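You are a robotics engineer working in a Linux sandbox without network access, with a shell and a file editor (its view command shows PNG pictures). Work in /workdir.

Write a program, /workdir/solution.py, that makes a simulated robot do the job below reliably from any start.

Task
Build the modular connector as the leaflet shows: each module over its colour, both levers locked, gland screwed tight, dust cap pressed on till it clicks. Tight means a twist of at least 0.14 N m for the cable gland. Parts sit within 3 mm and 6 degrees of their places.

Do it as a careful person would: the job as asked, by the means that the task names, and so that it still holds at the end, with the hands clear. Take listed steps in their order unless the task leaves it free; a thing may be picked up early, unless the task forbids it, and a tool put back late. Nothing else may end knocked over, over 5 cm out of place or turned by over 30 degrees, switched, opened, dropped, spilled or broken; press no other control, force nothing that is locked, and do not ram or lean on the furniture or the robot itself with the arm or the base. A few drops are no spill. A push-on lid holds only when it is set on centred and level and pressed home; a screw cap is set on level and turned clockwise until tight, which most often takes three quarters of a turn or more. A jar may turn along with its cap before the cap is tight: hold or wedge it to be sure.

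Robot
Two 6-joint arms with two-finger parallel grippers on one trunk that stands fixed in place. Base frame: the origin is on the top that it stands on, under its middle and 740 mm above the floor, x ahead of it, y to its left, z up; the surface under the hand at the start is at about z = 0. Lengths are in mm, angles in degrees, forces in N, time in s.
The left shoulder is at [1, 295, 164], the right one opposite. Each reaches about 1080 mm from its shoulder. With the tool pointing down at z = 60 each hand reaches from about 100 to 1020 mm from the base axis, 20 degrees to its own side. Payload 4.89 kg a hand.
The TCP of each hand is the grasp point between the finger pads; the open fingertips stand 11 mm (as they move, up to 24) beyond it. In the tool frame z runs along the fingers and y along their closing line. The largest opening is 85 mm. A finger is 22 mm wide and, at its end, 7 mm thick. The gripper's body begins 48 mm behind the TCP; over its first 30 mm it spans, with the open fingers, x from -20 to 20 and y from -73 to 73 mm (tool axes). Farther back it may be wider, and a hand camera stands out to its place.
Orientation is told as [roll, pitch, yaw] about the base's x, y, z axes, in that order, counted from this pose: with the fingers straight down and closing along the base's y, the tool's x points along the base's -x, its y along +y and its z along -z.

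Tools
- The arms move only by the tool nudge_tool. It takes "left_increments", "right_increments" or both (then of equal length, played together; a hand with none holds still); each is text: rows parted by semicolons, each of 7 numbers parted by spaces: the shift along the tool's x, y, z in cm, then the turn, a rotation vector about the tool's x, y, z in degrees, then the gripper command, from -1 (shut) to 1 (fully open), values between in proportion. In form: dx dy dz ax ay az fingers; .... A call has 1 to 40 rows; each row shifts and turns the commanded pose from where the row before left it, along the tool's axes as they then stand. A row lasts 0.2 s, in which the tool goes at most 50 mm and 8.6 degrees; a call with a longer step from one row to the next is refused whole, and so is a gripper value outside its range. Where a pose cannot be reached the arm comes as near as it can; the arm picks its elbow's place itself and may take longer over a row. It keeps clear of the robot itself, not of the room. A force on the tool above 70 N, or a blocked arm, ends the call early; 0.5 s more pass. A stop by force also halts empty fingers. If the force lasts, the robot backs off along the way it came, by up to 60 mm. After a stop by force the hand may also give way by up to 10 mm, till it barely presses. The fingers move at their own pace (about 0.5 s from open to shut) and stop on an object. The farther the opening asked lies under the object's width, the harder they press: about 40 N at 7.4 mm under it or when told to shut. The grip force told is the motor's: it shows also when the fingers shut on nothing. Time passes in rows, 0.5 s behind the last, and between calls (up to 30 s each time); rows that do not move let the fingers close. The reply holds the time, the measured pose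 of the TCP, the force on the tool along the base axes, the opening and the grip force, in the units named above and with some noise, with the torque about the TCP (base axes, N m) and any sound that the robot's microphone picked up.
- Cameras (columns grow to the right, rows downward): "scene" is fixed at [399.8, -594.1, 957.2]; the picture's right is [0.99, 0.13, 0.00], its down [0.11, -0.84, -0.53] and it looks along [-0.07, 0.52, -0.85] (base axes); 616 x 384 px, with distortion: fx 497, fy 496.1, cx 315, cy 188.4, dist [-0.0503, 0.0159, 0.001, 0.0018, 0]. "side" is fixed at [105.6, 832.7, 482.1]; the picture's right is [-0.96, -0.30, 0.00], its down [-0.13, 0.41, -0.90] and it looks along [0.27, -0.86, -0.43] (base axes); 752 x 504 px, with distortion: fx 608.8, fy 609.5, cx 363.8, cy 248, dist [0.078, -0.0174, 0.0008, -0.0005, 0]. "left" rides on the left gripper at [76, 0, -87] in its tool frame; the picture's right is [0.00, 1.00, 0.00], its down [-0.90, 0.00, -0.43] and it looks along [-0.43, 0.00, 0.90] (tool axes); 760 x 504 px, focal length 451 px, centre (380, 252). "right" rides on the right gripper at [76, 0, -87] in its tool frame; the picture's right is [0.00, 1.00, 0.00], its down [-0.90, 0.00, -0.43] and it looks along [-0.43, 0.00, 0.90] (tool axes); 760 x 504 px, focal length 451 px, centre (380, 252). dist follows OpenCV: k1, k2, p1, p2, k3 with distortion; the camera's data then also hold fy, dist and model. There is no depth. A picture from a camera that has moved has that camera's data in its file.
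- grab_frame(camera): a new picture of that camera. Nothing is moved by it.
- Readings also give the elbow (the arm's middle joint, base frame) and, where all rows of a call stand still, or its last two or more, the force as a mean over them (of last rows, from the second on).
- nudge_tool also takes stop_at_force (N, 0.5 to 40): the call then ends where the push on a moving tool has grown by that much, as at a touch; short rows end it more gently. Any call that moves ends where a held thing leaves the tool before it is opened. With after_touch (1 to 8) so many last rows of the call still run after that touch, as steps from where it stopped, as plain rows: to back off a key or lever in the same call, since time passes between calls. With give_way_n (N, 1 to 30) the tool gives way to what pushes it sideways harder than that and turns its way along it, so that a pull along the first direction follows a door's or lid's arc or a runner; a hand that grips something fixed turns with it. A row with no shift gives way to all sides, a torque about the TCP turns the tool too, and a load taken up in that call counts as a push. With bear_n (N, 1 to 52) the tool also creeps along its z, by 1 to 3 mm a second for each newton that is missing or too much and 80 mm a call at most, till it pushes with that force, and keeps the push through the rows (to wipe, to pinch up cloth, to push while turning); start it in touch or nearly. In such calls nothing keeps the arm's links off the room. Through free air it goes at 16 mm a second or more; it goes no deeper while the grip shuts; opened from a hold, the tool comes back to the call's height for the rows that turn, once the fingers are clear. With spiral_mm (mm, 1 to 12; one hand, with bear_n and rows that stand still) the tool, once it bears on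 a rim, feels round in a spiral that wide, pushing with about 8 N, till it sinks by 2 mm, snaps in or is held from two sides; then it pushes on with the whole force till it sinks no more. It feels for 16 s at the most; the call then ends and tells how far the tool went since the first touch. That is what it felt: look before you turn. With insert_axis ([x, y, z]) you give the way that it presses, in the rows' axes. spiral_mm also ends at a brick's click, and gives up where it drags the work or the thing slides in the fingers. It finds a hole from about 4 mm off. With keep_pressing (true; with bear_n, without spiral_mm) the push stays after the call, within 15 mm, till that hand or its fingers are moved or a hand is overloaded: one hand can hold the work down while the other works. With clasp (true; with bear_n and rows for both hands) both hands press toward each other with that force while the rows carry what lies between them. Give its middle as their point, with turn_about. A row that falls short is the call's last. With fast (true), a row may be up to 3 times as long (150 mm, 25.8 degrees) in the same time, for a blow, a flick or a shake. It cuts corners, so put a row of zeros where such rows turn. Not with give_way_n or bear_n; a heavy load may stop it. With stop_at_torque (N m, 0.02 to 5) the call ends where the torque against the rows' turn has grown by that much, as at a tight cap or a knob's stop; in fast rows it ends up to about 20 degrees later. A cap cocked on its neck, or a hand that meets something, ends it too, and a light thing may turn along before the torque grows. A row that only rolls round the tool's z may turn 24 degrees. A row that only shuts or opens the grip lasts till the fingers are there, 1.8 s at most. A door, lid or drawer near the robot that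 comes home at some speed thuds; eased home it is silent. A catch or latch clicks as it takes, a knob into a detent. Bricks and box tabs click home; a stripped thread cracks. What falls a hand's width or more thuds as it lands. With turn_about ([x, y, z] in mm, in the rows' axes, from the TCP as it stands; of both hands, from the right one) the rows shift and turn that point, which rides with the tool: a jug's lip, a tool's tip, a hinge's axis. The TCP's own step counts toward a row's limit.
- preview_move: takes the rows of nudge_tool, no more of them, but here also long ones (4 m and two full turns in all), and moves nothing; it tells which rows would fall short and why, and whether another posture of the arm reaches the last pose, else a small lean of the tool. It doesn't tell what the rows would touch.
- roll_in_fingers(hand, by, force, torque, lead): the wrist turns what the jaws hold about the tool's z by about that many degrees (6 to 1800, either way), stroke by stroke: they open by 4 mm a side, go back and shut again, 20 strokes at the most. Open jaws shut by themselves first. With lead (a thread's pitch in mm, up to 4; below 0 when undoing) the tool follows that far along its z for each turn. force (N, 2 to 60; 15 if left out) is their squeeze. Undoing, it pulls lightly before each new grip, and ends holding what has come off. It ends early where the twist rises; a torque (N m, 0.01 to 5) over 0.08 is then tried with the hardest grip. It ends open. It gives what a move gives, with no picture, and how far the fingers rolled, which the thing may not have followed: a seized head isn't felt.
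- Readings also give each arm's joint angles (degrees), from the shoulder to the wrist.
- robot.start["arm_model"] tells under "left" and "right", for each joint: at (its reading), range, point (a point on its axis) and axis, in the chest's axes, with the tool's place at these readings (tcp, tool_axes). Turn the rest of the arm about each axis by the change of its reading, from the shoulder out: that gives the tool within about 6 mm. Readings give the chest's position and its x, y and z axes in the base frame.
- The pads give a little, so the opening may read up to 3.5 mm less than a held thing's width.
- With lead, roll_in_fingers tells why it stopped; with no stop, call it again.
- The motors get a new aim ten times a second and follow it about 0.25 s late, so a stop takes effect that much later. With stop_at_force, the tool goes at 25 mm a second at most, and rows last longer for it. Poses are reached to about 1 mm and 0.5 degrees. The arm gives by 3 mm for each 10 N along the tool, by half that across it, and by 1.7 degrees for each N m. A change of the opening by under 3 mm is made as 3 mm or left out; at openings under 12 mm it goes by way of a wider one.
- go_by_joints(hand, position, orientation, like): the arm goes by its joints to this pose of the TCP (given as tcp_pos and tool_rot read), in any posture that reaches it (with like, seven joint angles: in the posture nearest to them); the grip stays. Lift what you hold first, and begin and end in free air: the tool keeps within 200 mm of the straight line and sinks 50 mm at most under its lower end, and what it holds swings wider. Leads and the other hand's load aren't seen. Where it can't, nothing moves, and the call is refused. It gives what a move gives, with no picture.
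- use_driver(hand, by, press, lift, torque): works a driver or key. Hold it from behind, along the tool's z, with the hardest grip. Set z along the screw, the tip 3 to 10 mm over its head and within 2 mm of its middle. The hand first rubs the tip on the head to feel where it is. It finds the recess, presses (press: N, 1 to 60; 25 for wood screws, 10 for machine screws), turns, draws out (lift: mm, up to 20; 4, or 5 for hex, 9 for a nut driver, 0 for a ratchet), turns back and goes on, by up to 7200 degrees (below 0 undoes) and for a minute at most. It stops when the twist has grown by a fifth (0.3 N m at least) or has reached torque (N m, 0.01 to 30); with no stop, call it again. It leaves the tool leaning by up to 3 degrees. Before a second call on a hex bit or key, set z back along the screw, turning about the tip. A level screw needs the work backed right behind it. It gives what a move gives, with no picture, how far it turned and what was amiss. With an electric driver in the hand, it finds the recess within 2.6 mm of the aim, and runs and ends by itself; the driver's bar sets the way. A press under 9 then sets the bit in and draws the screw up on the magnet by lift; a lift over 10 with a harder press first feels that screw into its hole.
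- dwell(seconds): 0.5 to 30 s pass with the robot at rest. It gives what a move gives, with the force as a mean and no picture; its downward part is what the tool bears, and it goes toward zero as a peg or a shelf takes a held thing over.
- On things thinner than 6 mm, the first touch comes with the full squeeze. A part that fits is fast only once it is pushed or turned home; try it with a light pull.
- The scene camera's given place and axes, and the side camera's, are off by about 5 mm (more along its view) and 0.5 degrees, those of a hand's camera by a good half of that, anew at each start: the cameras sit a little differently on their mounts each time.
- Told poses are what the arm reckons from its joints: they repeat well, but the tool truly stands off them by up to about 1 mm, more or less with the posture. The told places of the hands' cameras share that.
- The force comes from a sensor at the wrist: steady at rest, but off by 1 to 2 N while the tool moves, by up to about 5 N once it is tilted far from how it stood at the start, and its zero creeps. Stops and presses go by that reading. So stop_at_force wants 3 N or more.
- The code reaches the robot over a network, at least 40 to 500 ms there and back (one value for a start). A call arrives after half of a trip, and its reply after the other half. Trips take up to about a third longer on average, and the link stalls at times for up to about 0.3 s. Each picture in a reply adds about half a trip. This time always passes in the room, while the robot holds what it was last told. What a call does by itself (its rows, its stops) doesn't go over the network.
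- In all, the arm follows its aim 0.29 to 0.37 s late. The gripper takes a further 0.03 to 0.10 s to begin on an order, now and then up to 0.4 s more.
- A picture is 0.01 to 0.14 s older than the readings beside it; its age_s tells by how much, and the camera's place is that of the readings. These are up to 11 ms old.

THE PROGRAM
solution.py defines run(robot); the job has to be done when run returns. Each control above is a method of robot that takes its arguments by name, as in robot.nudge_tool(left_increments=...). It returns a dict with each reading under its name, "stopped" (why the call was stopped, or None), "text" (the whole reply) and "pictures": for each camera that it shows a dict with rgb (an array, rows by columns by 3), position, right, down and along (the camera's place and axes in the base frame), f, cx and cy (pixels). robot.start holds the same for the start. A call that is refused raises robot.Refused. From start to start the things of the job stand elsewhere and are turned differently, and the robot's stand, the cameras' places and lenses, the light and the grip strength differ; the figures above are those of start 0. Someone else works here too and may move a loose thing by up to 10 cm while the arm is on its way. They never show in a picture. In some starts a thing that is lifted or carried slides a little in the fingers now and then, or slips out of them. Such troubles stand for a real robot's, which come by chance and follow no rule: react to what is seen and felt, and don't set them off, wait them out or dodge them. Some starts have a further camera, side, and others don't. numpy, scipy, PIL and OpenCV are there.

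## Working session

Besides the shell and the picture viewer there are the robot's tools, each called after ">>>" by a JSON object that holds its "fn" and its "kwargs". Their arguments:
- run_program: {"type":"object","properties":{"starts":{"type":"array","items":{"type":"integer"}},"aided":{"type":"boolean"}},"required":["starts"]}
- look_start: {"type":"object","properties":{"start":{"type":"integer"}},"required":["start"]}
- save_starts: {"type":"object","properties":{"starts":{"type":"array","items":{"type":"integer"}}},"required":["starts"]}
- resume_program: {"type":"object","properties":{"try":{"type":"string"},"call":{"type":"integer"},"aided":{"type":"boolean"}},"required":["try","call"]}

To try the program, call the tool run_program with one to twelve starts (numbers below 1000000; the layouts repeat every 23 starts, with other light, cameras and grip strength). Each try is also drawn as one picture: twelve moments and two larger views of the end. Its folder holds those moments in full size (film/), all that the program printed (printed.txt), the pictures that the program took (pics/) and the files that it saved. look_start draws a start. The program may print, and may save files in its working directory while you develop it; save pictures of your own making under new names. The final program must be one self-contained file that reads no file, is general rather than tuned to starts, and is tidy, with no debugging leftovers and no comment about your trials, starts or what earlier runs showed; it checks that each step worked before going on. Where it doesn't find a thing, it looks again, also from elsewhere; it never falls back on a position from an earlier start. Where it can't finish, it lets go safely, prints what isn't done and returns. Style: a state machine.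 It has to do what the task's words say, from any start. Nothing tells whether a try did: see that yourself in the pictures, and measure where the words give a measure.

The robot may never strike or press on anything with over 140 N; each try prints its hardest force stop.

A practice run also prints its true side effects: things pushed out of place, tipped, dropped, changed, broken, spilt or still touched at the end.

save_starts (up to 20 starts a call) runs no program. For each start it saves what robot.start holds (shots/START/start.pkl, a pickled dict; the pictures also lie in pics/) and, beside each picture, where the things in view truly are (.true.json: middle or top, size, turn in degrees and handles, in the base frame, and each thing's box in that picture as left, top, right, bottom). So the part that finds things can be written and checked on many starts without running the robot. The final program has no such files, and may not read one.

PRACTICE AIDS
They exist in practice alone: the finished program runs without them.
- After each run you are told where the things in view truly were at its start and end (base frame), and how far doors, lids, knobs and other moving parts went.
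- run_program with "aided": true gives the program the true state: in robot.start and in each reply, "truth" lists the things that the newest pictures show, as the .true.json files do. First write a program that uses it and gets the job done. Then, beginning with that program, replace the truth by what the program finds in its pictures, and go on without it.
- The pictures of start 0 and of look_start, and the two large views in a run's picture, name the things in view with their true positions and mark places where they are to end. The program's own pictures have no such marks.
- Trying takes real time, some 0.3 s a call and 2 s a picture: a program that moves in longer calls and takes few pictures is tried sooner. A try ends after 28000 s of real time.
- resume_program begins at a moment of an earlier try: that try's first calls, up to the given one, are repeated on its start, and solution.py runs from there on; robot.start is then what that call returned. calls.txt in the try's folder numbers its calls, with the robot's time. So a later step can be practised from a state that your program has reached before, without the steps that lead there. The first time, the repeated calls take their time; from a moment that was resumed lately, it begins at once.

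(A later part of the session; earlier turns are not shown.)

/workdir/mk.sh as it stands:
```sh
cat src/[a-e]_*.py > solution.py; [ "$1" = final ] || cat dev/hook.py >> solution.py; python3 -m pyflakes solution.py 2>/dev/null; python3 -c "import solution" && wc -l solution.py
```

>>> {"fn": "run_program", "kwargs": {"starts": [87,94,96,101], "aided": true}}

```text
start 87: the program ran to its end; ended at 950 s after 629 calls; force stops 0; side effects: none; picture: runs/045_start87/film.png
truly, at the start (base frame, mm): base housing middle [245.0, -83.0, 17.0], turned -72.0 degrees; module frame middle [283.0, 269.0, 13.0], turned -81.0 degrees; guide pin middle [375.0, -60.0, 29.0], turned -90.0 degrees; guide bush middle [375.0, -100.0, 25.0], turned -90.0 degrees; power module middle [436.0, -143.0, 18.0], turned -84.0 degrees; pin module middle [379.0, -188.0, 18.0], turned -110.0 degrees; air module middle [484.0, -209.0, 18.0], turned -89.0 degrees; signal module middle [229.0, -353.0, 18.0], turned -76.0 degrees; control module middle [419.0, -286.0, 18.0], turned -83.0 degrees; earth module middle [190.0, -244.0, 18.0], turned -112.0 degrees; profile gasket middle [233.0, 107.0, 11.0], turned 20.0 degrees; connector hood middle [382.0, 239.0, 29.0], turned -77.0 degrees; cable gland middle [394.0, 402.0, 23.0], turned -90.0 degrees; dust cap middle [427.0, -72.0, 7.0], turned -78.0 degrees; parts carton middle [695.0, -420.0, 75.0], turned -92.0 degrees; leaflet middle [654.0, -20.0, 133.0], turned -101.0 degrees
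truly, at the end (base frame, mm): base housing middle [222.0, -56.0, 17.0], turned -72.0 degrees; module frame middle [222.0, -56.0, 37.0], turned -72.0 degrees; guide pin middle [204.0, 1.0, 55.0], turned -72.0 degrees; guide bush middle [240.0, -112.0, 51.0], turned -73.0 degrees; power module middle [209.0, -14.0, 47.0], turned -72.0 degrees; pin module middle [214.0, -31.0, 47.0], turned -72.0 degrees; air module middle [219.0, -48.0, 47.0], turned -73.0 degrees; signal module middle [225.0, -64.0, 47.0], turned -73.0 degrees; control module middle [230.0, -81.0, 47.0], turned -72.0 degrees; earth module middle [235.0, -97.0, 47.0], turned -73.0 degrees; profile gasket middle [223.0, -56.0, 37.0], turned 108.0 degrees; connector hood middle [222.0, -55.0, 69.0], turned -73.0 degrees; cable gland middle [222.0, -55.0, 112.0], turned 166.0 degrees; dust cap middle [222.0, -55.0, 135.0], turned 176.0 degrees; right locking lever middle [243.0, -124.0, 48.0], turned to 52.0 degrees (shut 0.0, open 52.0); left locking lever middle [200.0, 12.0, 48.0], turned to 52.0 degrees (shut 0.0, open 52.0)
truly, parts that move: right locking lever turns from 0 (shut) to 52 (open) degrees: -0 at the start, -0 to 52 on the way, 52 at the end; left locking lever turns from 0 (shut) to 52 (open) degrees: -0 at the start, -0 to 52 on the way, 52 at the end
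The connector is built.

start 94: the program ran to its end; ended at 1054 s after 639 calls; force stops 0; side effects: none; picture: runs/045_start94/film.png
truly, at the start (base frame, mm): base housing middle [241.0, -99.0, 17.0], turned -68.0 degrees; module frame middle [233.0, 246.0, 13.0], turned -82.0 degrees; guide pin middle [375.0, -60.0, 29.0], turned -90.0 degrees; guide bush middle [375.0, -100.0, 25.0], turned -90.0 degrees; power module middle [452.0, -154.0, 18.0], turned -81.0 degrees; pin module middle [335.0, -198.0, 18.0], turned -106.0 degrees; air module middle [377.0, -341.0, 18.0], turned -101.0 degrees; signal module middle [290.0, -310.0, 18.0], turned -84.0 degrees; control module middle [459.0, -217.0, 18.0], turned -93.0 degrees; earth module middle [280.0, -249.0, 18.0], turned -92.0 degrees; profile gasket middle [201.0, 80.0, 11.0], turned -12.0 degrees; connector hood middle [411.0, 287.0, 29.0], turned -73.0 degrees; cable gland middle [208.0, 376.0, 23.0], turned -92.0 degrees; dust cap middle [331.0, 52.0, 7.0], turned -100.0 degrees; parts carton middle [695.0, -420.0, 75.0], turned -92.0 degrees; leaflet middle [631.0, 10.0, 133.0], turned -98.0 degrees
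truly, at the end (base frame, mm): base housing middle [219.0, -134.0, 17.0], turned -69.0 degrees; module frame middle [219.0, -134.0, 37.0], turned -69.0 degrees; guide pin middle [198.0, -79.0, 55.0], turned -69.0 degrees; guide bush middle [240.0, -190.0, 51.0], turned -69.0 degrees; power module middle [203.0, -94.0, 47.0], turned -69.0 degrees; pin module middle [209.0, -110.0, 47.0], turned -69.0 degrees; air module middle [216.0, -126.0, 47.0], turned -69.0 degrees; signal module middle [222.0, -143.0, 47.0], turned -69.0 degrees; control module middle [228.0, -159.0, 47.0], turned -68.0 degrees; earth module middle [234.0, -175.0, 47.0], turned -69.0 degrees; profile gasket middle [219.0, -134.0, 37.0], turned -69.0 degrees; connector hood middle [219.0, -134.0, 69.0], turned -69.0 degrees; cable gland middle [219.0, -134.0, 112.0], turned 154.0 degrees; dust cap middle [219.0, -134.0, 135.0], turned 147.0 degrees; right locking lever middle [245.0, -201.0, 48.0], turned to 52.0 degrees (shut 0.0, open 52.0); left locking lever middle [193.0, -67.0, 48.0], turned to 52.0 degrees (shut 0.0, open 52.0)
truly, parts that move: right locking lever turns from 0 (shut) to 52 (open) degrees: -0 at the start, -0 to 52 on the way, 52 at the end; left locking lever turns from 0 (shut) to 52 (open) degrees: -0 at the start, -0 to 52 on the way, 52 at the end
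The connector is built.

start 96: the program ran to its end; ended at 1237 s after 704 calls; force stops 0; side effects: none; picture: runs/045_start96/film.png
truly, at the start (base frame, mm): base housing middle [248.0, -97.0, 17.0], turned -115.0 degrees; module frame middle [170.0, 220.0, 13.0], turned -91.0 degrees; guide pin middle [375.0, -60.0, 29.0], turned -90.0 degrees; guide bush middle [375.0, -100.0, 25.0], turned -90.0 degrees; power module middle [433.0, -137.0, 18.0], turned -60.0 degrees; pin module middle [377.0, -158.0, 18.0], turned -90.0 degrees; air module middle [380.0, -219.0, 18.0], turned -77.0 degrees; signal module middle [316.0, -302.0, 18.0], turned -105.0 degrees; control module middle [437.0, -183.0, 18.0], turned -86.0 degrees; earth module middle [235.0, -295.0, 18.0], turned -116.0 degrees; profile gasket middle [233.0, 44.0, 11.0], turned 7.0 degrees; connector hood middle [399.0, 284.0, 29.0], turned -64.0 degrees; cable gland middle [299.0, 396.0, 23.0], turned -56.0 degrees; dust cap middle [350.0, 42.0, 7.0], turned -107.0 degrees; parts carton middle [695.0, -420.0, 75.0], turned -92.0 degrees; leaflet middle [650.0, -29.0, 133.0], turned -106.0 degrees
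truly, at the end (base frame, mm): base housing middle [280.0, -100.0, 17.0], turned -115.0 degrees; module frame middle [281.0, -100.0, 37.0], turned -115.0 degrees; guide pin middle [306.0, -46.0, 55.0], turned -115.0 degrees; guide bush middle [256.0, -153.0, 51.0], turned -116.0 degrees; power module middle [300.0, -61.0, 47.0], turned -115.0 degrees; pin module middle [292.0, -76.0, 47.0], turned -115.0 degrees; air module middle [284.0, -92.0, 47.0], turned -115.0 degrees; signal module middle [277.0, -108.0, 47.0], turned -115.0 degrees; control module middle [269.0, -123.0, 47.0], turned -115.0 degrees; earth module middle [262.0, -139.0, 47.0], turned -115.0 degrees; profile gasket middle [281.0, -100.0, 37.0], turned 65.0 degrees; connector hood middle [282.0, -100.0, 69.0], turned -115.0 degrees; cable gland middle [282.0, -100.0, 112.0], turned -167.0 degrees; dust cap middle [282.0, -100.0, 135.0], turned 136.0 degrees; right locking lever middle [250.0, -165.0, 48.0], turned to 52.0 degrees (shut 0.0, open 52.0); left locking lever middle [311.0, -35.0, 48.0], turned to 52.0 degrees (shut 0.0, open 52.0)
truly, parts that move: right locking lever turns from 0 (shut) to 52 (open) degrees: -0 at the start, -0 to 52 on the way, 52 at the end; left locking lever turns from 0 (shut) to 52 (open) degrees: -0 at the start, -0 to 52 on the way, 52 at the end
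The connector is built.

start 101: the program ran to its end; ended at 1083 s after 729 calls; force stops 0; side effects: none; picture: runs/045_start101/film.png
truly, at the start (base frame, mm): base housing middle [277.0, -90.0, 17.0], turned -80.0 degrees; module frame middle [170.0, 260.0, 13.0], turned -84.0 degrees; guide pin middle [375.0, -60.0, 29.0], turned -90.0 degrees; guide bush middle [375.0, -100.0, 25.0], turned -90.0 degrees; power module middle [463.0, -113.0, 18.0], turned -115.0 degrees; pin module middle [176.0, -115.0, 18.0], turned -61.0 degrees; air module middle [276.0, -215.0, 18.0], turned -105.0 degrees; signal module middle [177.0, -202.0, 18.0], turned -97.0 degrees; control module middle [468.0, -190.0, 18.0], turned -73.0 degrees; earth module middle [183.0, -255.0, 18.0], turned -100.0 degrees; profile gasket middle [314.0, 96.0, 11.0], turned 13.0 degrees; connector hood middle [425.0, 269.0, 29.0], turned -69.0 degrees; cable gland middle [287.0, 337.0, 23.0], turned -59.0 degrees; dust cap middle [440.0, -16.0, 7.0], turned -114.0 degrees; parts carton middle [695.0, -420.0, 75.0], turned -92.0 degrees; leaflet middle [655.0, -25.0, 133.0], turned -85.0 degrees
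truly, at the end (base frame, mm): base housing middle [225.0, -59.0, 17.0], turned -80.0 degrees; guide pin middle [216.0, 0.0, 55.0], turned -80.0 degrees; guide bush middle [236.0, -117.0, 51.0], turned -80.0 degrees; power module middle [219.0, -16.0, 47.0], turned -80.0 degrees; air module middle [225.0, -50.0, 47.0], turned -80.0 degrees; control module middle [230.0, -85.0, 47.0], turned -81.0 degrees; earth module middle [233.0, -102.0, 47.0], turned -80.0 degrees; profile gasket middle [226.0, -58.0, 37.0], turned 99.0 degrees; connector hood middle [226.0, -58.0, 69.0], turned -81.0 degrees; cable gland middle [226.0, -58.0, 112.0], turned -94.0 degrees; dust cap middle [226.0, -58.0, 135.0], turned 142.0 degrees; right locking lever middle [237.0, -130.0, 48.0], turned to 52.0 degrees (shut 0.0, open 52.0); left locking lever middle [213.0, 12.0, 48.0], turned to 52.0 degrees (shut 0.0, open 52.0); leaflet middle [655.0, -25.0, 133.0], turned -85.0 degrees; gasket rest middle [314.0, 97.0, 4.0], turned 14.0 degrees; parts carton middle [695.0, -420.0, 75.0], turned -92.0 degrees
truly, parts that move: right locking lever turns from 0 (shut) to 52 (open) degrees: -0 at the start, -0 to 52 on the way, 52 at the end; left locking lever turns from 0 (shut) to 52 (open) degrees: -0 at the start, -0 to 52 on the way, 52 at the end
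The connector is built.
```

```bash
cd /workdir && python3 tmp/sm.py 045 | sed -E 's/#[0-9]+ [^;]*base\[-?[0-9],-?[0-9],-?[0-9]\]; //g' | cut -c1-400; cp -r src bak/src_045; sh mk.sh; (cat dev/x6.py; echo "_CYCLE=('frame','frame','pin','pin','bush','black','green','white','hood','hood','cable','cap','cap'); _SEED=1") >> solution.py; python3 -c "import solution"
```

```text
045_start101 #20 study_base: base[-55,31,0]; fetch:orange module x1; grasp:gasket x2; grasp:cable gland x2; slide blue module 2.1; slide white module 5.2; aim:gasket Setback('it slipped out of the fingers')
045_start87 #20 study_base: base[-78,26,0]; #39 read_label: base[50,0,0]; slide blue module 2.2; slide hood 2.0
045_start94 #20 study_base: base[-70,-39,0]; #38 read_label: base[45,6,0]; slide module frame 7.9; slide gasket 2.9; slide hood 2.0
045_start96 #20 study_base: base[-47,-81,0]; #58 grasp:guide pi base[75,78,0]; slide module frame 2.1; slide cable gland 2.9; shift_base: Setback('there is no room for the base'); shift_base: Setback('there is no room for the base'); shift_base: Setback('there is no room for the base'); shift_base: Setback('there is no room for the base'); shift_base: Setback('there is no room for the base'); shif
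1656 solution.py
```

>>> {"fn": "run_program", "kwargs": {"starts": [88,89,90,91], "aided": true}}

```text
start 88: the program ran to its end; ended at 2051 s after 2187 calls; force stops 0; side effects: none; picture: runs/046_start88/film.png
truly, at the start (base frame, mm): base housing middle [239.0, -61.0, 17.0], turned -60.0 degrees; module frame middle [230.0, 244.0, 13.0], turned -82.0 degrees; guide pin middle [375.0, -60.0, 29.0], turned -90.0 degrees; guide bush middle [375.0, -100.0, 25.0], turned -90.0 degrees; power module middle [455.0, -131.0, 18.0], turned -67.0 degrees; pin module middle [329.0, -181.0, 18.0], turned -69.0 degrees; air module middle [434.0, -271.0, 18.0], turned -125.0 degrees; signal module middle [242.0, -197.0, 18.0], turned -73.0 degrees; control module middle [450.0, -205.0, 18.0], turned -115.0 degrees; earth module middle [271.0, -299.0, 18.0], turned -109.0 degrees; profile gasket middle [249.0, 87.0, 11.0], turned -10.0 degrees; connector hood middle [394.0, 244.0, 29.0], turned -62.0 degrees; cable gland middle [216.0, 378.0, 23.0], turned -73.0 degrees; dust cap middle [383.0, 70.0, 7.0], turned -61.0 degrees; leaflet middle [650.0, -2.0, 133.0], turned -85.0 degrees; parts carton middle [695.0, -420.0, 75.0], turned -92.0 degrees
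truly, at the end (base frame, mm): base housing middle [239.0, -61.0, 17.0], turned -60.0 degrees; module frame middle [461.0, 319.0, 13.0], turned -63.0 degrees; guide pin middle [375.0, -60.0, 29.0], turned 172.0 degrees; guide bush middle [314.0, -80.0, 6.0], turned -114.0 degrees; power module middle [461.0, -20.0, 18.0], turned 21.0 degrees; pin module middle [340.0, -220.0, 18.0], turned -99.0 degrees; air module middle [434.0, -271.0, 18.0], turned -125.0 degrees; signal module middle [462.0, 100.0, 18.0], turned 35.0 degrees; control module middle [450.0, -205.0, 18.0], turned -115.0 degrees; earth module middle [146.0, -146.0, 18.0], turned 118.0 degrees; profile gasket middle [229.0, 82.0, 10.0], turned -47.0 degrees; connector hood middle [314.0, 76.0, 27.0], turned -43.0 degrees; cable gland middle [320.0, 259.0, 23.0], turned 8.0 degrees; dust cap middle [381.0, 140.0, 7.0], turned -58.0 degrees; right locking lever middle [282.0, -135.0, 16.0], turned to -0.0 degrees (shut 0.0, open 52.0); left locking lever middle [196.0, 13.0, 16.0], turned to -0.0 degrees (shut 0.0, open 52.0)
truly, parts that move: right locking lever turns from 0 (shut) to 52 (open) degrees: -0 at the start, -0 to -0 on the way, -0 at the end; left locking lever turns from 0 (shut) to 52 (open) degrees: -0 at the start, -0 to -0 on the way, -0 at the end
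The connector is built.

start 89: the program ran to its end; ended at 3629 s after 3856 calls; force stops 1, the hardest at 70 N; side effects: none; picture: runs/046_start89/film.png
truly, at the start (base frame, mm): base housing middle [290.0, -68.0, 17.0], turned -74.0 degrees; module frame middle [203.0, 265.0, 13.0], turned -62.0 degrees; guide pin middle [375.0, -60.0, 29.0], turned -90.0 degrees; guide bush middle [375.0, -100.0, 25.0], turned -90.0 degrees; power module middle [428.0, -130.0, 18.0], turned -116.0 degrees; pin module middle [290.0, -187.0, 18.0], turned -104.0 degrees; air module middle [478.0, -201.0, 18.0], turned -94.0 degrees; signal module middle [316.0, -309.0, 18.0], turned -78.0 degrees; control module middle [357.0, -220.0, 18.0], turned -61.0 degrees; earth module middle [353.0, -271.0, 18.0], turned -94.0 degrees; profile gasket middle [264.0, 85.0, 11.0], turned 20.0 degrees; connector hood middle [414.0, 256.0, 29.0], turned -106.0 degrees; cable gland middle [410.0, 372.0, 23.0], turned -118.0 degrees; dust cap middle [390.0, 55.0, 7.0], turned -93.0 degrees; parts carton middle [695.0, -420.0, 75.0], turned -92.0 degrees; leaflet middle [658.0, -22.0, 133.0], turned -84.0 degrees
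truly, at the end (base frame, mm): 
truly, parts that move: right locking lever turns from 0 (shut) to 52 (open) degrees: -0 at the start, -0 to -0 on the way, -0 at the end; left locking lever turns from 0 (shut) to 52 (open) degrees: -0 at the start, -0 to -0 on the way, -0 at the end
The connector is built.

start 90: the program ran to its end; ended at 4182 s after 3115 calls; force stops 1, the hardest at 70 N; side effects: none; picture: runs/046_start90/film.png
truly, at the start (base frame, mm): base housing middle [282.0, -77.0, 17.0], turned -77.0 degrees; module frame middle [247.0, 300.0, 13.0], turned -94.0 degrees; guide pin middle [375.0, -60.0, 29.0], turned -90.0 degrees; guide bush middle [375.0, -100.0, 25.0], turned -90.0 degrees; power module middle [462.0, -92.0, 18.0], turned -90.0 degrees; pin module middle [184.0, -133.0, 18.0], turned -62.0 degrees; air module middle [436.0, -294.0, 18.0], turned -70.0 degrees; signal module middle [437.0, -181.0, 18.0], turned -99.0 degrees; control module middle [338.0, -311.0, 18.0], turned -54.0 degrees; earth module middle [363.0, -181.0, 18.0], turned -118.0 degrees; profile gasket middle [392.0, 114.0, 11.0], turned 36.0 degrees; connector hood middle [420.0, 272.0, 29.0], turned -76.0 degrees; cable gland middle [309.0, 263.0, 23.0], turned -95.0 degrees; dust cap middle [281.0, 116.0, 7.0], turned -60.0 degrees; leaflet middle [653.0, -8.0, 133.0], turned -90.0 degrees; parts carton middle [695.0, -420.0, 75.0], turned -92.0 degrees
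truly, at the end (base frame, mm): base housing middle [283.0, -77.0, 17.0], turned -77.0 degrees; module frame middle [236.0, 48.0, 13.0], turned -137.0 degrees; guide pin middle [341.0, -95.0, 6.0], turned 145.0 degrees; guide bush middle [320.0, -95.0, 6.0], turned -168.0 degrees; power module middle [358.0, -246.0, 8.0], turned -123.0 degrees; pin module middle [161.0, -138.0, 18.0], turned -122.0 degrees; air module middle [436.0, -294.0, 18.0], turned -70.0 degrees; signal module middle [441.0, -180.0, 18.0], turned 39.0 degrees; control module middle [338.0, -311.0, 18.0], turned -54.0 degrees; earth module middle [160.0, -41.0, 18.0], turned 93.0 degrees; profile gasket middle [396.0, 103.0, 13.0], turned 31.0 degrees; connector hood middle [394.0, 166.0, 34.0], turned -84.0 degrees; cable gland middle [180.0, 161.0, 23.0], turned -86.0 degrees; dust cap middle [361.0, 99.0, 12.0], turned 37.0 degrees; right locking lever middle [302.0, -160.0, 16.0], turned to -0.0 degrees (shut 0.0, open 52.0); left locking lever middle [263.0, 6.0, 16.0], turned to -0.0 degrees (shut 0.0, open 52.0)
truly, parts that move: right locking lever turns from 0 (shut) to 52 (open) degrees: -0 at the start, -0 to -0 on the way, -0 at the end; left locking lever turns from 0 (shut) to 52 (open) degrees: -0 at the start, -0 to -0 on the way, -0 at the end
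The connector is built.

start 91: the program ran to its end; ended at 3745 s after 2748 calls; force stops 0; side effects: none; picture: runs/046_start91/film.png
truly, at the start (base frame, mm): base housing middle [256.0, -25.0, 17.0], turned -87.0 degrees; module frame middle [191.0, 231.0, 13.0], turned -125.0 degrees; guide pin middle [375.0, -60.0, 29.0], turned -90.0 degrees; guide bush middle [375.0, -100.0, 25.0], turned -90.0 degrees; power module middle [321.0, -145.0, 18.0], turned -64.0 degrees; pin module middle [305.0, -208.0, 18.0], turned -59.0 degrees; air module middle [369.0, -350.0, 18.0], turned -126.0 degrees; signal module middle [220.0, -329.0, 18.0], turned -69.0 degrees; control module middle [390.0, -281.0, 18.0], turned -102.0 degrees; earth module middle [220.0, -187.0, 18.0], turned -129.0 degrees; profile gasket middle [383.0, 132.0, 11.0], turned 2.0 degrees; connector hood middle [391.0, 267.0, 29.0], turned -82.0 degrees; cable gland middle [358.0, 376.0, 23.0], turned -92.0 degrees; dust cap middle [318.0, 35.0, 7.0], turned -55.0 degrees; leaflet middle [655.0, -6.0, 133.0], turned -111.0 degrees; parts carton middle [695.0, 450.0, 75.0], turned -87.0 degrees
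truly, at the end (base frame, mm): 
truly, parts that move: right locking lever turns from 0 (shut) to 52 (open) degrees: -0 at the start, -0 to -0 on the way, -0 at the end; left locking lever turns from 0 (shut) to 52 (open) degrees: -0 at the start, -0 to -0 on the way, -0 at the end
The connector is built.
```

```bash
cd /workdir && ls runs | tail -8 && wc -l src/*.py && grep RESULT runs/046*/log.txt | cut -c1-200
```

```text
045_start101
045_start87
045_start94
045_start96
046_start88
046_start89
046_start90
046_start91
   69 src/a_geometry.py
  352 src/b_vision.py
  213 src/c_parts.py
  199 src/d_hand.py
  745 src/e_job.py
 1578 total
runs/046_start88/log.txt:RESULT module frame OK calls 55
runs/046_start88/log.txt:RESULT module frame OK calls 55
runs/046_start88/log.txt:RESULT guide pin OK calls 107
runs/046_start88/log.txt:RESULT guide pin OK calls 111
runs/046_start88/log.txt:RESULT guide bush FAILED no hand can get at it calls 209
runs/046_start88/log.txt:RESULT black module OK calls 90
runs/046_start88/log.txt:RESULT green module OK calls 122
runs/046_start88/log.txt:RESULT white module OK calls 142
runs/046_start88/log.txt:RESULT hood OK calls 54
runs/046_start88/log.txt:RESULT hood FAILED it is nowhere to be seen calls 289
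runs/046_start88/log.txt:RESULT cable gland OK calls 434
runs/046_start88/log.txt:RESULT dust cap FAILED the right arm finds no way calls 679
runs/046_start89/log.txt:RESULT module frame FAILED it is nowhere to be seen calls 301
runs/046_start89/log.txt:RESULT guide pin FAILED no hand can get at it calls 212
runs/046_start89/log.txt:RESULT guide bush FAILED the fingers met something on their way down calls 266
runs/046_start89/log.txt:RESULT black module OK calls 145
runs/046_start89/log.txt:RESULT green module OK calls 73
runs/046_start89/log.txt:RESULT white module OK calls 157
runs/046_start89/log.txt:RESULT hood OK calls 54
runs/046_start89/log.txt:RESULT hood FAILED it is never where it was seen calls 1977
runs/046_start89/log.txt:RESULT cable gland OK calls 95
runs/046_start89/log.txt:RESULT dust cap FAILED the fingers met something on their way down calls 163
runs/046_start90/log.txt:RESULT module frame OK calls 53
runs/046_start90/log.txt:RESULT module frame FAILED no hand can get at it calls 179
runs/046_start90/log.txt:RESULT guide pin FAILED no hand can get at it calls 183
runs/046_start90/log.txt:RESULT guide bush FAILED no hand can get at it calls 500
runs/046_start90/log.txt:RESULT black module OK calls 69
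runs/046_start90/log.txt:RESULT green module OK calls 94
runs/046_start90/log.txt:RESULT white module OK calls 68
runs/046_start90/log.txt:RESULT hood FAILED it is never where it was seen calls 1097
runs/046_start90/log.txt:RESULT cable gland OK calls 189
runs/046_start90/log.txt:RESULT dust cap OK calls 53
runs/046_start90/log.txt:RESULT dust cap FAILED it is nowhere to be seen calls 265
runs/046_start91/log.txt:RESULT module frame OK calls 54
runs/046_start91/log.txt:RESULT module frame OK calls 55
runs/046_start91/log.txt:RESULT guide pin OK calls 138
runs/046_start91/log.txt:RESULT guide pin OK calls 106
runs/046_start91/log.txt:RESULT guide bush OK calls 107
runs/046_start91/log.txt:RESULT black module OK calls 231
runs/046_start91/log.txt:RESULT green module OK calls 81
runs/046_start91/log.txt:RESULT white module FAILED there is no free place for it calls 477
runs/046_start91/log.txt:RESULT hood FAILED there is no free place for it calls 944
runs/046_start91/log.txt:RESULT cable gland FAILED there is no free place for it calls 1410
runs/046_start91/log.txt:RESULT dust cap OK calls 124
runs/046_start91/log.txt:RESULT dust cap OK calls 94
```

```bash
cd /workdir && cat src/a_geometry.py src/b_vision.py
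```

```text
"""Builds the modular connector with two arms, guided by the hand cameras.

Lengths are in mm, angles in degrees, forces in N. A pose is a 4 x 4 matrix in the base frame.
A part's own frame lies in the middle of its foot, with z up.
"""
from copy import copy
from dataclasses import dataclass
from enum import Enum, auto
from itertools import islice, product

import cv2
import numpy as np
from scipy.ndimage import gaussian_filter1d
from scipy.optimize import least_squares, linear_sum_assignment
from scipy.spatial.transform import Rotation

# ---------------------------------------------------------------- geometry

inv = np.linalg.inv
norm = np.linalg.norm
DOWN = np.diag([-1.0, 1.0, -1.0, 1.0])
SHOULDER = (60, 420)  # where the left arm stands on the bench; the right one is its mirror image


def pose(x=0.0, y=0.0, z=0.0, rx=0.0, ry=0.0, rz=0.0):
    """A shift, and turns about the fixed x, y and z axes in that order."""
    matrix = np.eye(4)
    matrix[:3, :3] = Rotation.from_euler("xyz", [rx, ry, rz], degrees=True).as_matrix()
    matrix[:3, 3] = x, y, z
    return matrix


def carry(matrix, points):
    return np.asarray(points) @ matrix[:3, :3].T + matrix[:3, 3]


def wrap(angle, period=360.0):
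    return (angle + period / 2) % period - period / 2


def yaw_of(matrix):
    return np.degrees(np.arctan2(-matrix[0, 1], matrix[1, 1]))


def rotvec(matrix):
    return Rotation.from_matrix(matrix[:3, :3]).as_rotvec(degrees=True)


def at_height(matrix, z):
    return pose(z=z - matrix[2, 3]) @ matrix


def tool(x, y, z, yaw=0.0, lean=0.0):
    """Fingers down; a positive lean takes the wrist to the camera's side."""
    return pose(x, y, z, rz=yaw) @ DOWN @ pose(ry=-lean)


def fingertip(opening):
    """How far the fingertips stand beyond the TCP."""
    return float(np.interp(opening, [11, 17, 30, 43, 64, 85], [23.8, 24, 23.2, 21.7, 17.6, 10.4]))


def with_yaw(matrix, yaw):
    return pose(*matrix[:3, 3], rz=yaw)


def around(matrix, radius):
    x, y = matrix[:2, 3]
    return x - radius, x + radius, y - radius, y + radius


def box(length, width, bottom, top, x=0.0, y=0.0):
    """A box, as the matrix that maps the cube from -1 to 1 onto it."""
    return pose(x, y, (bottom + top) / 2) @ np.diag([length / 2, width / 2, (top - bottom) / 2, 1])


def grown(boxes, margin):
    boxes = boxes.copy()
    boxes[:, :3, :3] *= 1 + margin / norm(boxes[:, :3, :3], axis=1, keepdims=True)
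    return boxes


def collide(these, those):
    """Whether one of these boxes cuts one of those: then no direction keeps the two apart."""
    one, other = np.broadcast_arrays(these[:, None, :3], those[None, :, :3])
    spans = np.concatenate([one[..., :3], other[..., :3]], -1)
    first, second = np.triu_indices(6, 1)
    directions = np.cross(spans[..., first], spans[..., second], axis=-2).swapaxes(-1, -2)
    apart = abs(directions @ (one - other)[..., 3:])[..., 0] > abs(directions @ spans).sum(-1) + 1e-6
    return not apart.any(-1).all()


def gripper_boxes(opening):
    """Pads, links and body in the tool's frame."""
    tip, pad = fingertip(opening), opening / 2
    boxes = [box(44, 150, -90, -46)]
    for side in (-1, 1):
        boxes += [box(23, 8, tip - 39, tip + 0.5, y=side * (pad + 4)),
                  box(23, 15, tip - 39, tip - 19, y=side * (pad + 7.5)),
                  box(39, 32, -50, tip - 35, y=side * (pad + 18))]
    return np.array(boxes)


def hidden(points, boxes):
    """Which points lie behind one of the boxes, as seen from the origin."""
    into = inv(boxes)
    eye = into[:, None, :3, 3]
    ray = points @ into[:, :3, :3].transpose(0, 2, 1) + 1e-9
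    near, far = (-1 - eye) / ray, (1 - eye) / ray
    enter, leave = np.minimum(near, far).max(2), np.maximum(near, far).min(2)
    return ((enter < leave) & (leave > 0) & (enter < 1 - 2 / norm(points, axis=1))).any(0)


# ---------------------------------------------------------------- seeing

CAMERA = pose(76, 0, -87, -25.52, 0, 90)
CUBE = np.array(list(product((-1, 1), repeat=3)), float)
NOTHING = np.zeros((0, 4, 4))
LEVEL = (10, 10, 0, 0, 0, 10)
GRID = 1.5

# How the colour changes outward across an edge.
ANY = np.zeros(3)
REDDER = np.array([1.0, 0, 0])
GREENER = np.array([0, 1.0, 0])
BRIGHTER = np.ones(3) / 3 ** 0.5
LESS_RED = np.array([-1, 1, 0]) / 2 ** 0.5

# An edge is a row: point, outward direction, colour change, the side it is seen from (0: any) and its group.
POINT, OUTWARD, CHANGE, SIDE, GROUP = slice(0, 3), slice(3, 6), slice(6, 9), 9, 10


def outline(length, width, z, change, x=0.0, corner=3.0, spacing=4.0, side=0):
    rows = []
    for sign in (-1, 1):
        for along in np.linspace(corner - length / 2, length / 2 - corner, round(length / spacing)):
            rows.append([x + along, sign * width / 2, z, 0, sign, 0, *change, side, 0])
        for across in np.linspace(corner - width / 2, width / 2 - corner, round(width / spacing)):
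            rows.append([x + sign * length / 2, across, z, sign, 0, 0, *change, side, 0])
    return np.array(rows)


def circle(diameter, z, change, x=0.0, y=0.0, count=16, side=0):
    angles = np.arange(count) * 2 * np.pi / count
    return np.array([[x + diameter / 2 * c, y + diameter / 2 * s, z, c, s, 0, *change, side, 0]
                     for c, s in zip(np.cos(angles), np.sin(angles))])


def moved(edges, matrix):
    edges = edges.copy()
    edges[:, POINT], edges[:, OUTWARD] = carry(matrix, edges[:, POINT]), edges[:, OUTWARD] @ matrix[:3, :3].T
    return edges


def grouped(*groups):
    """The edges of one group may all lie a little farther in or out, as blur and glare make them."""
    return np.vstack([np.c_[np.vstack(group)[:, :GROUP], np.full(len(np.vstack(group)), number)]
                      for number, group in enumerate(groups)])


def swollen(edges, swells):
    return edges[:, POINT] + swells[edges[:, GROUP].astype(int), None] * edges[:, OUTWARD]


def joined(*edge_sets):
    return grouped(*([edges[edges[:, GROUP] == group]] for edges in edge_sets for group in np.unique(edges[:, GROUP])))


@dataclass(eq=False)
class Shape:
    """What a thing looks like from above."""
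    edges: np.ndarray
    solids: np.ndarray
    face: np.ndarray = None
    colour: tuple = None
    round: bool = False
    swell: float = 0.3
    rough: float = 1.0         # pixels by which its edges may lie off the model's
    gloss: float = 0.5         # how much its brightness varies
    ways: tuple = (0,)         # the turns at which it looks much alike and has to be told apart
    beside: np.ndarray = None  # points on the bench round it


@dataclass
class Sighting:
    """A fitted pose, the share of edges in view, the share of those that were found, and the doubt in mm."""
    pose: np.ndarray
    seen: float
    found: float
    doubt: float


class View:
    """A picture from a hand's camera."""

    def __init__(self, picture, hand):
        image = picture["rgb"].astype(np.float32)
        colours = image[::4, ::4].reshape(-1, 3)
        green = colours[(colours[:, 1] > colours[:, 0] + 20) & (colours[:, 1] > colours[:, 2])]
        mat = np.median(green, axis=0) if len(green) > 1000 else np.float32([25, 110, 80])
        self.image, self.mat = image * (110 / mat[1]), mat * (110 / mat[1])
        self.focal, self.centre = picture["f"], np.array([picture["cx"], picture["cy"]]) - 0.5
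        self.hand, self.tool = hand, hand.pose
        self.blockers = inv(hand.mount) @ gripper_boxes(hand.width)[1:]

    @property
    def camera(self):
        return self.tool @ self.hand.mount

    def without(self, boxes):
        """The same view, in which these boxes (base frame) hide what lies behind them."""
        view = copy(self)
        view.blockers = np.concatenate([self.blockers, inv(self.camera) @ boxes])
        return view

    def pixels(self, points):
        return points[..., :2] / np.maximum(points[..., 2:], 1) * self.focal + self.centre

    def within(self, pixels, margin=3):
        return ((pixels > margin) & (pixels < np.array(self.image.shape[1::-1]) - 1 - margin)).all(-1)

    def sample(self, pixels, image=None):
        return cv2.remap(self.image if image is None else image, pixels.astype(np.float32), None,
                         cv2.INTER_CUBIC, borderMode=cv2.BORDER_REPLICATE)

    def shows(self, points, solids=NOTHING):
        return self.within(self.pixels(points)) & ~hidden(points, np.concatenate([self.blockers, solids]))

    def colours(self, points, solids=NOTHING):
        """The colours at those of the points that are in view."""
        points = carry(inv(self.camera), points)
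        return self.sample(self.pixels(points)[None])[0][self.shows(points, inv(self.camera) @ solids)]

    def top_view(self, grid):
        """The picture as it falls on a grid of points, and where the fingers leave it clear."""
        clear = np.ones(self.image.shape[:2], np.float32)
        for blocker in self.blockers:
            cv2.fillConvexPoly(clear, cv2.convexHull(self.pixels(carry(blocker, CUBE)).astype(np.int32)), 0)
        pixels = self.pixels(carry(inv(self.camera), grid))
        clear = self.within(pixels) & (self.sample(pixels, cv2.erode(clear, np.ones((7, 7)))) > 0.5)
        return self.sample(pixels, cv2.GaussianBlur(self.image, None, 0.8)).clip(0), clear

    def match(self, shape, placing, swells, reach):
        """Looks across each edge in view for the nearest clear change of colour."""
        edges = moved(shape.edges, placing)
        edges[:, POINT] = swollen(edges, swells)
        facing = -(edges[:, POINT] * edges[:, OUTWARD]).sum(1)
        expected = facing * edges[:, SIDE] >= 0
        shown = expected & self.shows(edges[:, POINT], placing @ shape.solids)
        if not shown.any():
            return None
        points, outward, change = (edges[shown][:, columns] for columns in (POINT, OUTWARD, CHANGE))
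        pixels = self.pixels(points)
        along = self.pixels(points + np.cross(outward, placing[:3, 2])) - pixels
        along /= norm(along, axis=1)[:, None]
        across = along[:, ::-1] * [1, -1]
        across *= np.sign(((self.pixels(points + outward) - pixels) * across).sum(1))[:, None]

        steps = np.arange(-reach - 2, reach + 2.1, 0.5)
        lines = pixels[:, None] + steps[:, None] * across[:, None]
        profile = np.mean([self.sample(lines + aside * along[:, None]) for aside in (-1, 0, 1)], axis=0)
        slope = 2 * gaussian_filter1d(profile, 1.2, axis=1, order=1)
        slope = np.where(change.any(1)[:, None], (slope * change[:, None]).sum(2), norm(slope, axis=2))
        before, middle, after = slope[:, :-2], slope[:, 1:-1], slope[:, 2:]
        peaks = (middle >= before) & (middle > after) & (middle > 2.5) & (abs(steps[1:-1]) <= reach)
        merit = np.sqrt(middle * peaks + 0.0) * np.exp(-0.8 * (steps[1:-1] / reach) ** 2)
        best = np.arange(len(merit)), merit.argmax(1)
        bend = np.minimum(before[best] - 2 * middle[best] + after[best], -1e-6)
        offset = steps[1:-1][best[1]] + 0.25 * (before[best] - after[best]) / bend
        found = peaks[best]
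        return dict(edges=shape.edges[shown][found], pixels=(pixels + offset[:, None] * across)[found],
                    across=across[found], shown=shape.edges[shown], expected=expected.sum())


def by_direction(edges):
    """How many edges face each of the four sides."""
    return np.bincount(np.round(np.arctan2(edges[:, 4], edges[:, 3]) / (np.pi / 2)).astype(int) % 4, minlength=4)


def fit(views, shape, placing, slack, reaches=(6, 4, 2.5, 2), start=0.0):
    """The numbers for which the shape, put before each camera by placing(numbers, view), meets the edges seen.

    Slack is how far each number may plausibly lie from zero. Also returns how good the fit is.
    """
    count, groups = len(slack), int(shape.edges[:, GROUP].max()) + 1
    prior = np.diag((np.r_[slack, np.full(groups, shape.swell)] + 1e-4) ** -2)
    numbers = np.r_[start + np.zeros(count), np.zeros(groups)]
    for reach in np.maximum(reaches, 2 * shape.rough):
        matches = [(view, view.match(shape, placing(numbers[:count], view), numbers[count:], reach)) for view in views]
        matches = [(view, match) for view, match in matches if match and len(match["edges"])]
        if not matches:
            return numbers[:count], 0.0, 0.0, np.inf

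        def misses(trial):
            return np.concatenate([((view.pixels(carry(placing(trial[:count], view), swollen(match["edges"], trial[count:])))
                                     - match["pixels"]) * match["across"]).sum(1) for view, match in matches])

        miss, step = misses(numbers), np.zeros(len(numbers))
        slopes = np.transpose([misses(numbers + 0.01 * unit) - miss for unit in np.eye(len(numbers))]) * 100
        for tolerance in np.linspace(reach, reach / 4, 8):
            weights = 1 / (1 + ((miss + slopes @ step) / tolerance) ** 2)
            normal = slopes.T * weights @ slopes + prior
            step = -np.linalg.solve(normal, slopes.T * weights @ miss + prior @ numbers)
        numbers = numbers + step
    shown, edges = (np.vstack([match[key] for _, match in matches]) for key in ("shown", "edges"))
    found, looked_for = by_direction(edges[abs(miss + slopes @ step) < shape.rough]), by_direction(shown)
    share = (found.sum() / len(shown) + ((found + 0.5) / (looked_for + 0.5)).min()) / 2
    seen = len(shown) / sum(match["expected"] for _, match in matches)
    return numbers[:count], seen, share, float(np.sqrt(np.diag(inv(normal))[:2].max()))


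def sight(views, shape, guess, slack=LEVEL, reaches=(6, 4, 2.5, 2)):
    """Fits a thing near the guess; slack is its freedom along and about its own axes."""
    numbers, *quality = fit(views, shape, lambda numbers, view: inv(view.camera) @ guess @ pose(*numbers), slack, reaches)
    return Sighting(guess @ pose(*numbers), *quality)


def calibrate(hand, places, shape, guess):
    """Corrects the camera's place on the hand. Places tells, for several views of one thing, where each by itself puts it."""
    mount, slack = hand.mount, np.array([10, 10, 10, 4, 4, 5, 0.3, 0.3, 0.3])

    def placing(numbers, view):
        return inv(view.tool @ mount @ pose(*numbers[3:])) @ guess @ pose(*numbers[:2], rz=numbers[2])

    def disagreement(numbers):
        ends = [carry(view.camera @ placing(numbers, view) - place, shape.face[[0, -1]])[:, :2] for view, place in places.items()]
        return np.r_[np.ravel(ends), numbers / slack * [1, 1, 1, 1, 1, 10, 1, 1, 1]]

    rough = least_squares(disagreement, np.zeros(9), loss="cauchy", f_scale=2).x
    numbers, *quality = fit(list(places), shape, placing, slack, (10, 6, 4, 2.5, 2), rough)
    hand.mount, hand.calibrated = mount @ pose(*numbers[3:]), True
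    return Sighting(guess @ pose(*numbers[:2], rz=numbers[2]), *quality)


def likeness(colours, colour, gloss=0.5):
    """From 0 to 1; glare may wash a colour out and shade may darken it."""
    colours, colour = np.asarray(colours) + 20.0, np.asarray(colour) + 20.0
    tint, own = colours / colours.sum(-1, keepdims=True) - 1 / 3, colour / colour.sum() - 1 / 3
    strength = np.clip(tint @ own / (own @ own + 1e-6), 0.55, 1.35)
    off_tint = norm(tint - strength[..., None] * own, axis=-1) / 0.055
    off_light = np.log(colours.sum(-1) / colour.sum()) / gloss
    return np.exp(-(off_tint ** 2 + off_light ** 2) / 2)


def is_bench(colours):
    return colours[..., 0] < 0.8 * colours[..., 1]


def candidates(views, shape, area, foot, heading):
    """Poses in the area (x from, x to, y from, y to) where edge directions and colour are most like the shape's."""
    height = shape.face[0, 2]
    xs, ys = np.arange(*area[:2], GRID), np.arange(*area[2:], GRID)
    grid = np.stack(np.meshgrid(xs, ys, [foot + height], indexing="ij"), -1)[:, :, 0]
    maps, cover = 0, 0
    for view in views:
        image, clear = view.top_view(grid)
        by_x, by_y = np.gradient(np.log(image + 20), axis=(0, 1))
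        energy = (by_x ** 2 + by_y ** 2).sum(2) + 0.01
        layers = ((by_x ** 2 - by_y ** 2).sum(2) / energy, 2 * (by_x * by_y).sum(2) / energy,
                  likeness(image, shape.colour, shape.gloss), is_bench(image))
        maps, cover = maps + np.array(layers) * clear, cover + clear
    maps = [cv2.GaussianBlur(layer, None, 0.7) for layer in np.float32(maps / np.maximum(cover, 1))]

    edges = shape.edges[abs(shape.edges[:, 2] - height) < 5]
    radius = int(norm((edges if shape.beside is None else shape.beside)[:, :2], axis=1).max() / GRID) + 2

    def correlate(layer, points, weights):
        kernel = np.zeros((2 * radius + 1,) * 2, np.float32)
        np.add.at(kernel, tuple(np.round(points[:, :2] / GRID).astype(int).T + radius), weights / len(points))
        return cv2.filter2D(layer, -1, kernel, borderType=cv2.BORDER_CONSTANT)

    best, best_yaw = np.zeros(grid.shape[:2]), np.zeros(grid.shape[:2])
    for yaw in [heading] if shape.round else heading + np.arange(-90, 90, 150 / radius):
        turned = moved(edges, pose(rz=yaw))
        nx, ny = turned[:, OUTWARD][:, :2].T
        lines = correlate(maps[0], turned, nx ** 2 - ny ** 2) + correlate(maps[1], turned, 2 * nx * ny)
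        score = lines * (correlate(maps[2], carry(pose(rz=yaw), shape.face), 1) + 0.05)
        if shape.beside is not None:
            score *= correlate(maps[3], carry(pose(rz=yaw), shape.beside), 1) ** 2
        best_yaw[score > best] = yaw
        best = np.maximum(best, score)
    best[norm(abs(grid[..., :2]) - SHOULDER, axis=2) < 95] = 0
    poses = []
    for _ in range(5):
        row, column = np.unravel_index(best.argmax(), best.shape)
        poses.append(pose(xs[row], ys[column], foot, rz=best_yaw[row, column]))
        best[max(row - 4, 0):row + 5, max(column - 4, 0):column + 5] = -1
    return poses


def stands_free(view, shape, place, face):
    """From 0 to 1: how much of what lies round a thing is green bench, and how little of it looks like the thing's face."""
    colours = view.colours(carry(place, shape.beside), place @ grown(shape.solids, 2))
    alike = (likeness(colours, shape.colour, shape.gloss) > 0.4) & (norm(colours - face, axis=1) < norm(colours - view.mat, axis=1))
    return min(1, 0.4 + is_bench(colours).mean()) * (1 - alike.mean()) if len(colours) else 0.0


def recognise(views, shape, guess):
    """Fits the shape near the guess; the merit, from 0 to 1, is how well edges and colour agree."""
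    merits, poses = [], []
    for view in views:
        if view.shows(carry(inv(view.camera) @ guess, shape.face)).mean() > 0.5:
            sighting = sight([view], shape, guess, LEVEL if view.hand.calibrated else (10, 10, 5, 0, 0, 10))
            colours = view.colours(carry(sighting.pose, shape.face))
            if len(colours) and sighting.seen > 0.6:
                merit = sighting.found * np.median(likeness(colours, shape.colour, shape.gloss)) ** 0.5 * min(1, sighting.seen + 0.2)
                if shape.beside is not None:
                    merit *= stands_free(view, shape, sighting.pose, np.median(colours, axis=0))
                merits.append(merit)
                poses.append(at_height(sighting.pose, guess[2, 3]))
    return ((max(merits) + np.mean(merits)) / 2, poses[np.argmax(merits)]) if merits else (0.0, guess)


def find(views, shape, area, foot, heading):
    """The places in the area that may show the shape, best first, each with its merit.

    Of the two ways round in which a thing looks alike, each is the one nearer to the heading.
    """
    finds = [recognise(views, shape, guess @ pose(rz=way))
             for guess in candidates(views, shape, area, foot, heading) for way in shape.ways]
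    return sorted(finds, key=lambda item: -item[0])
```

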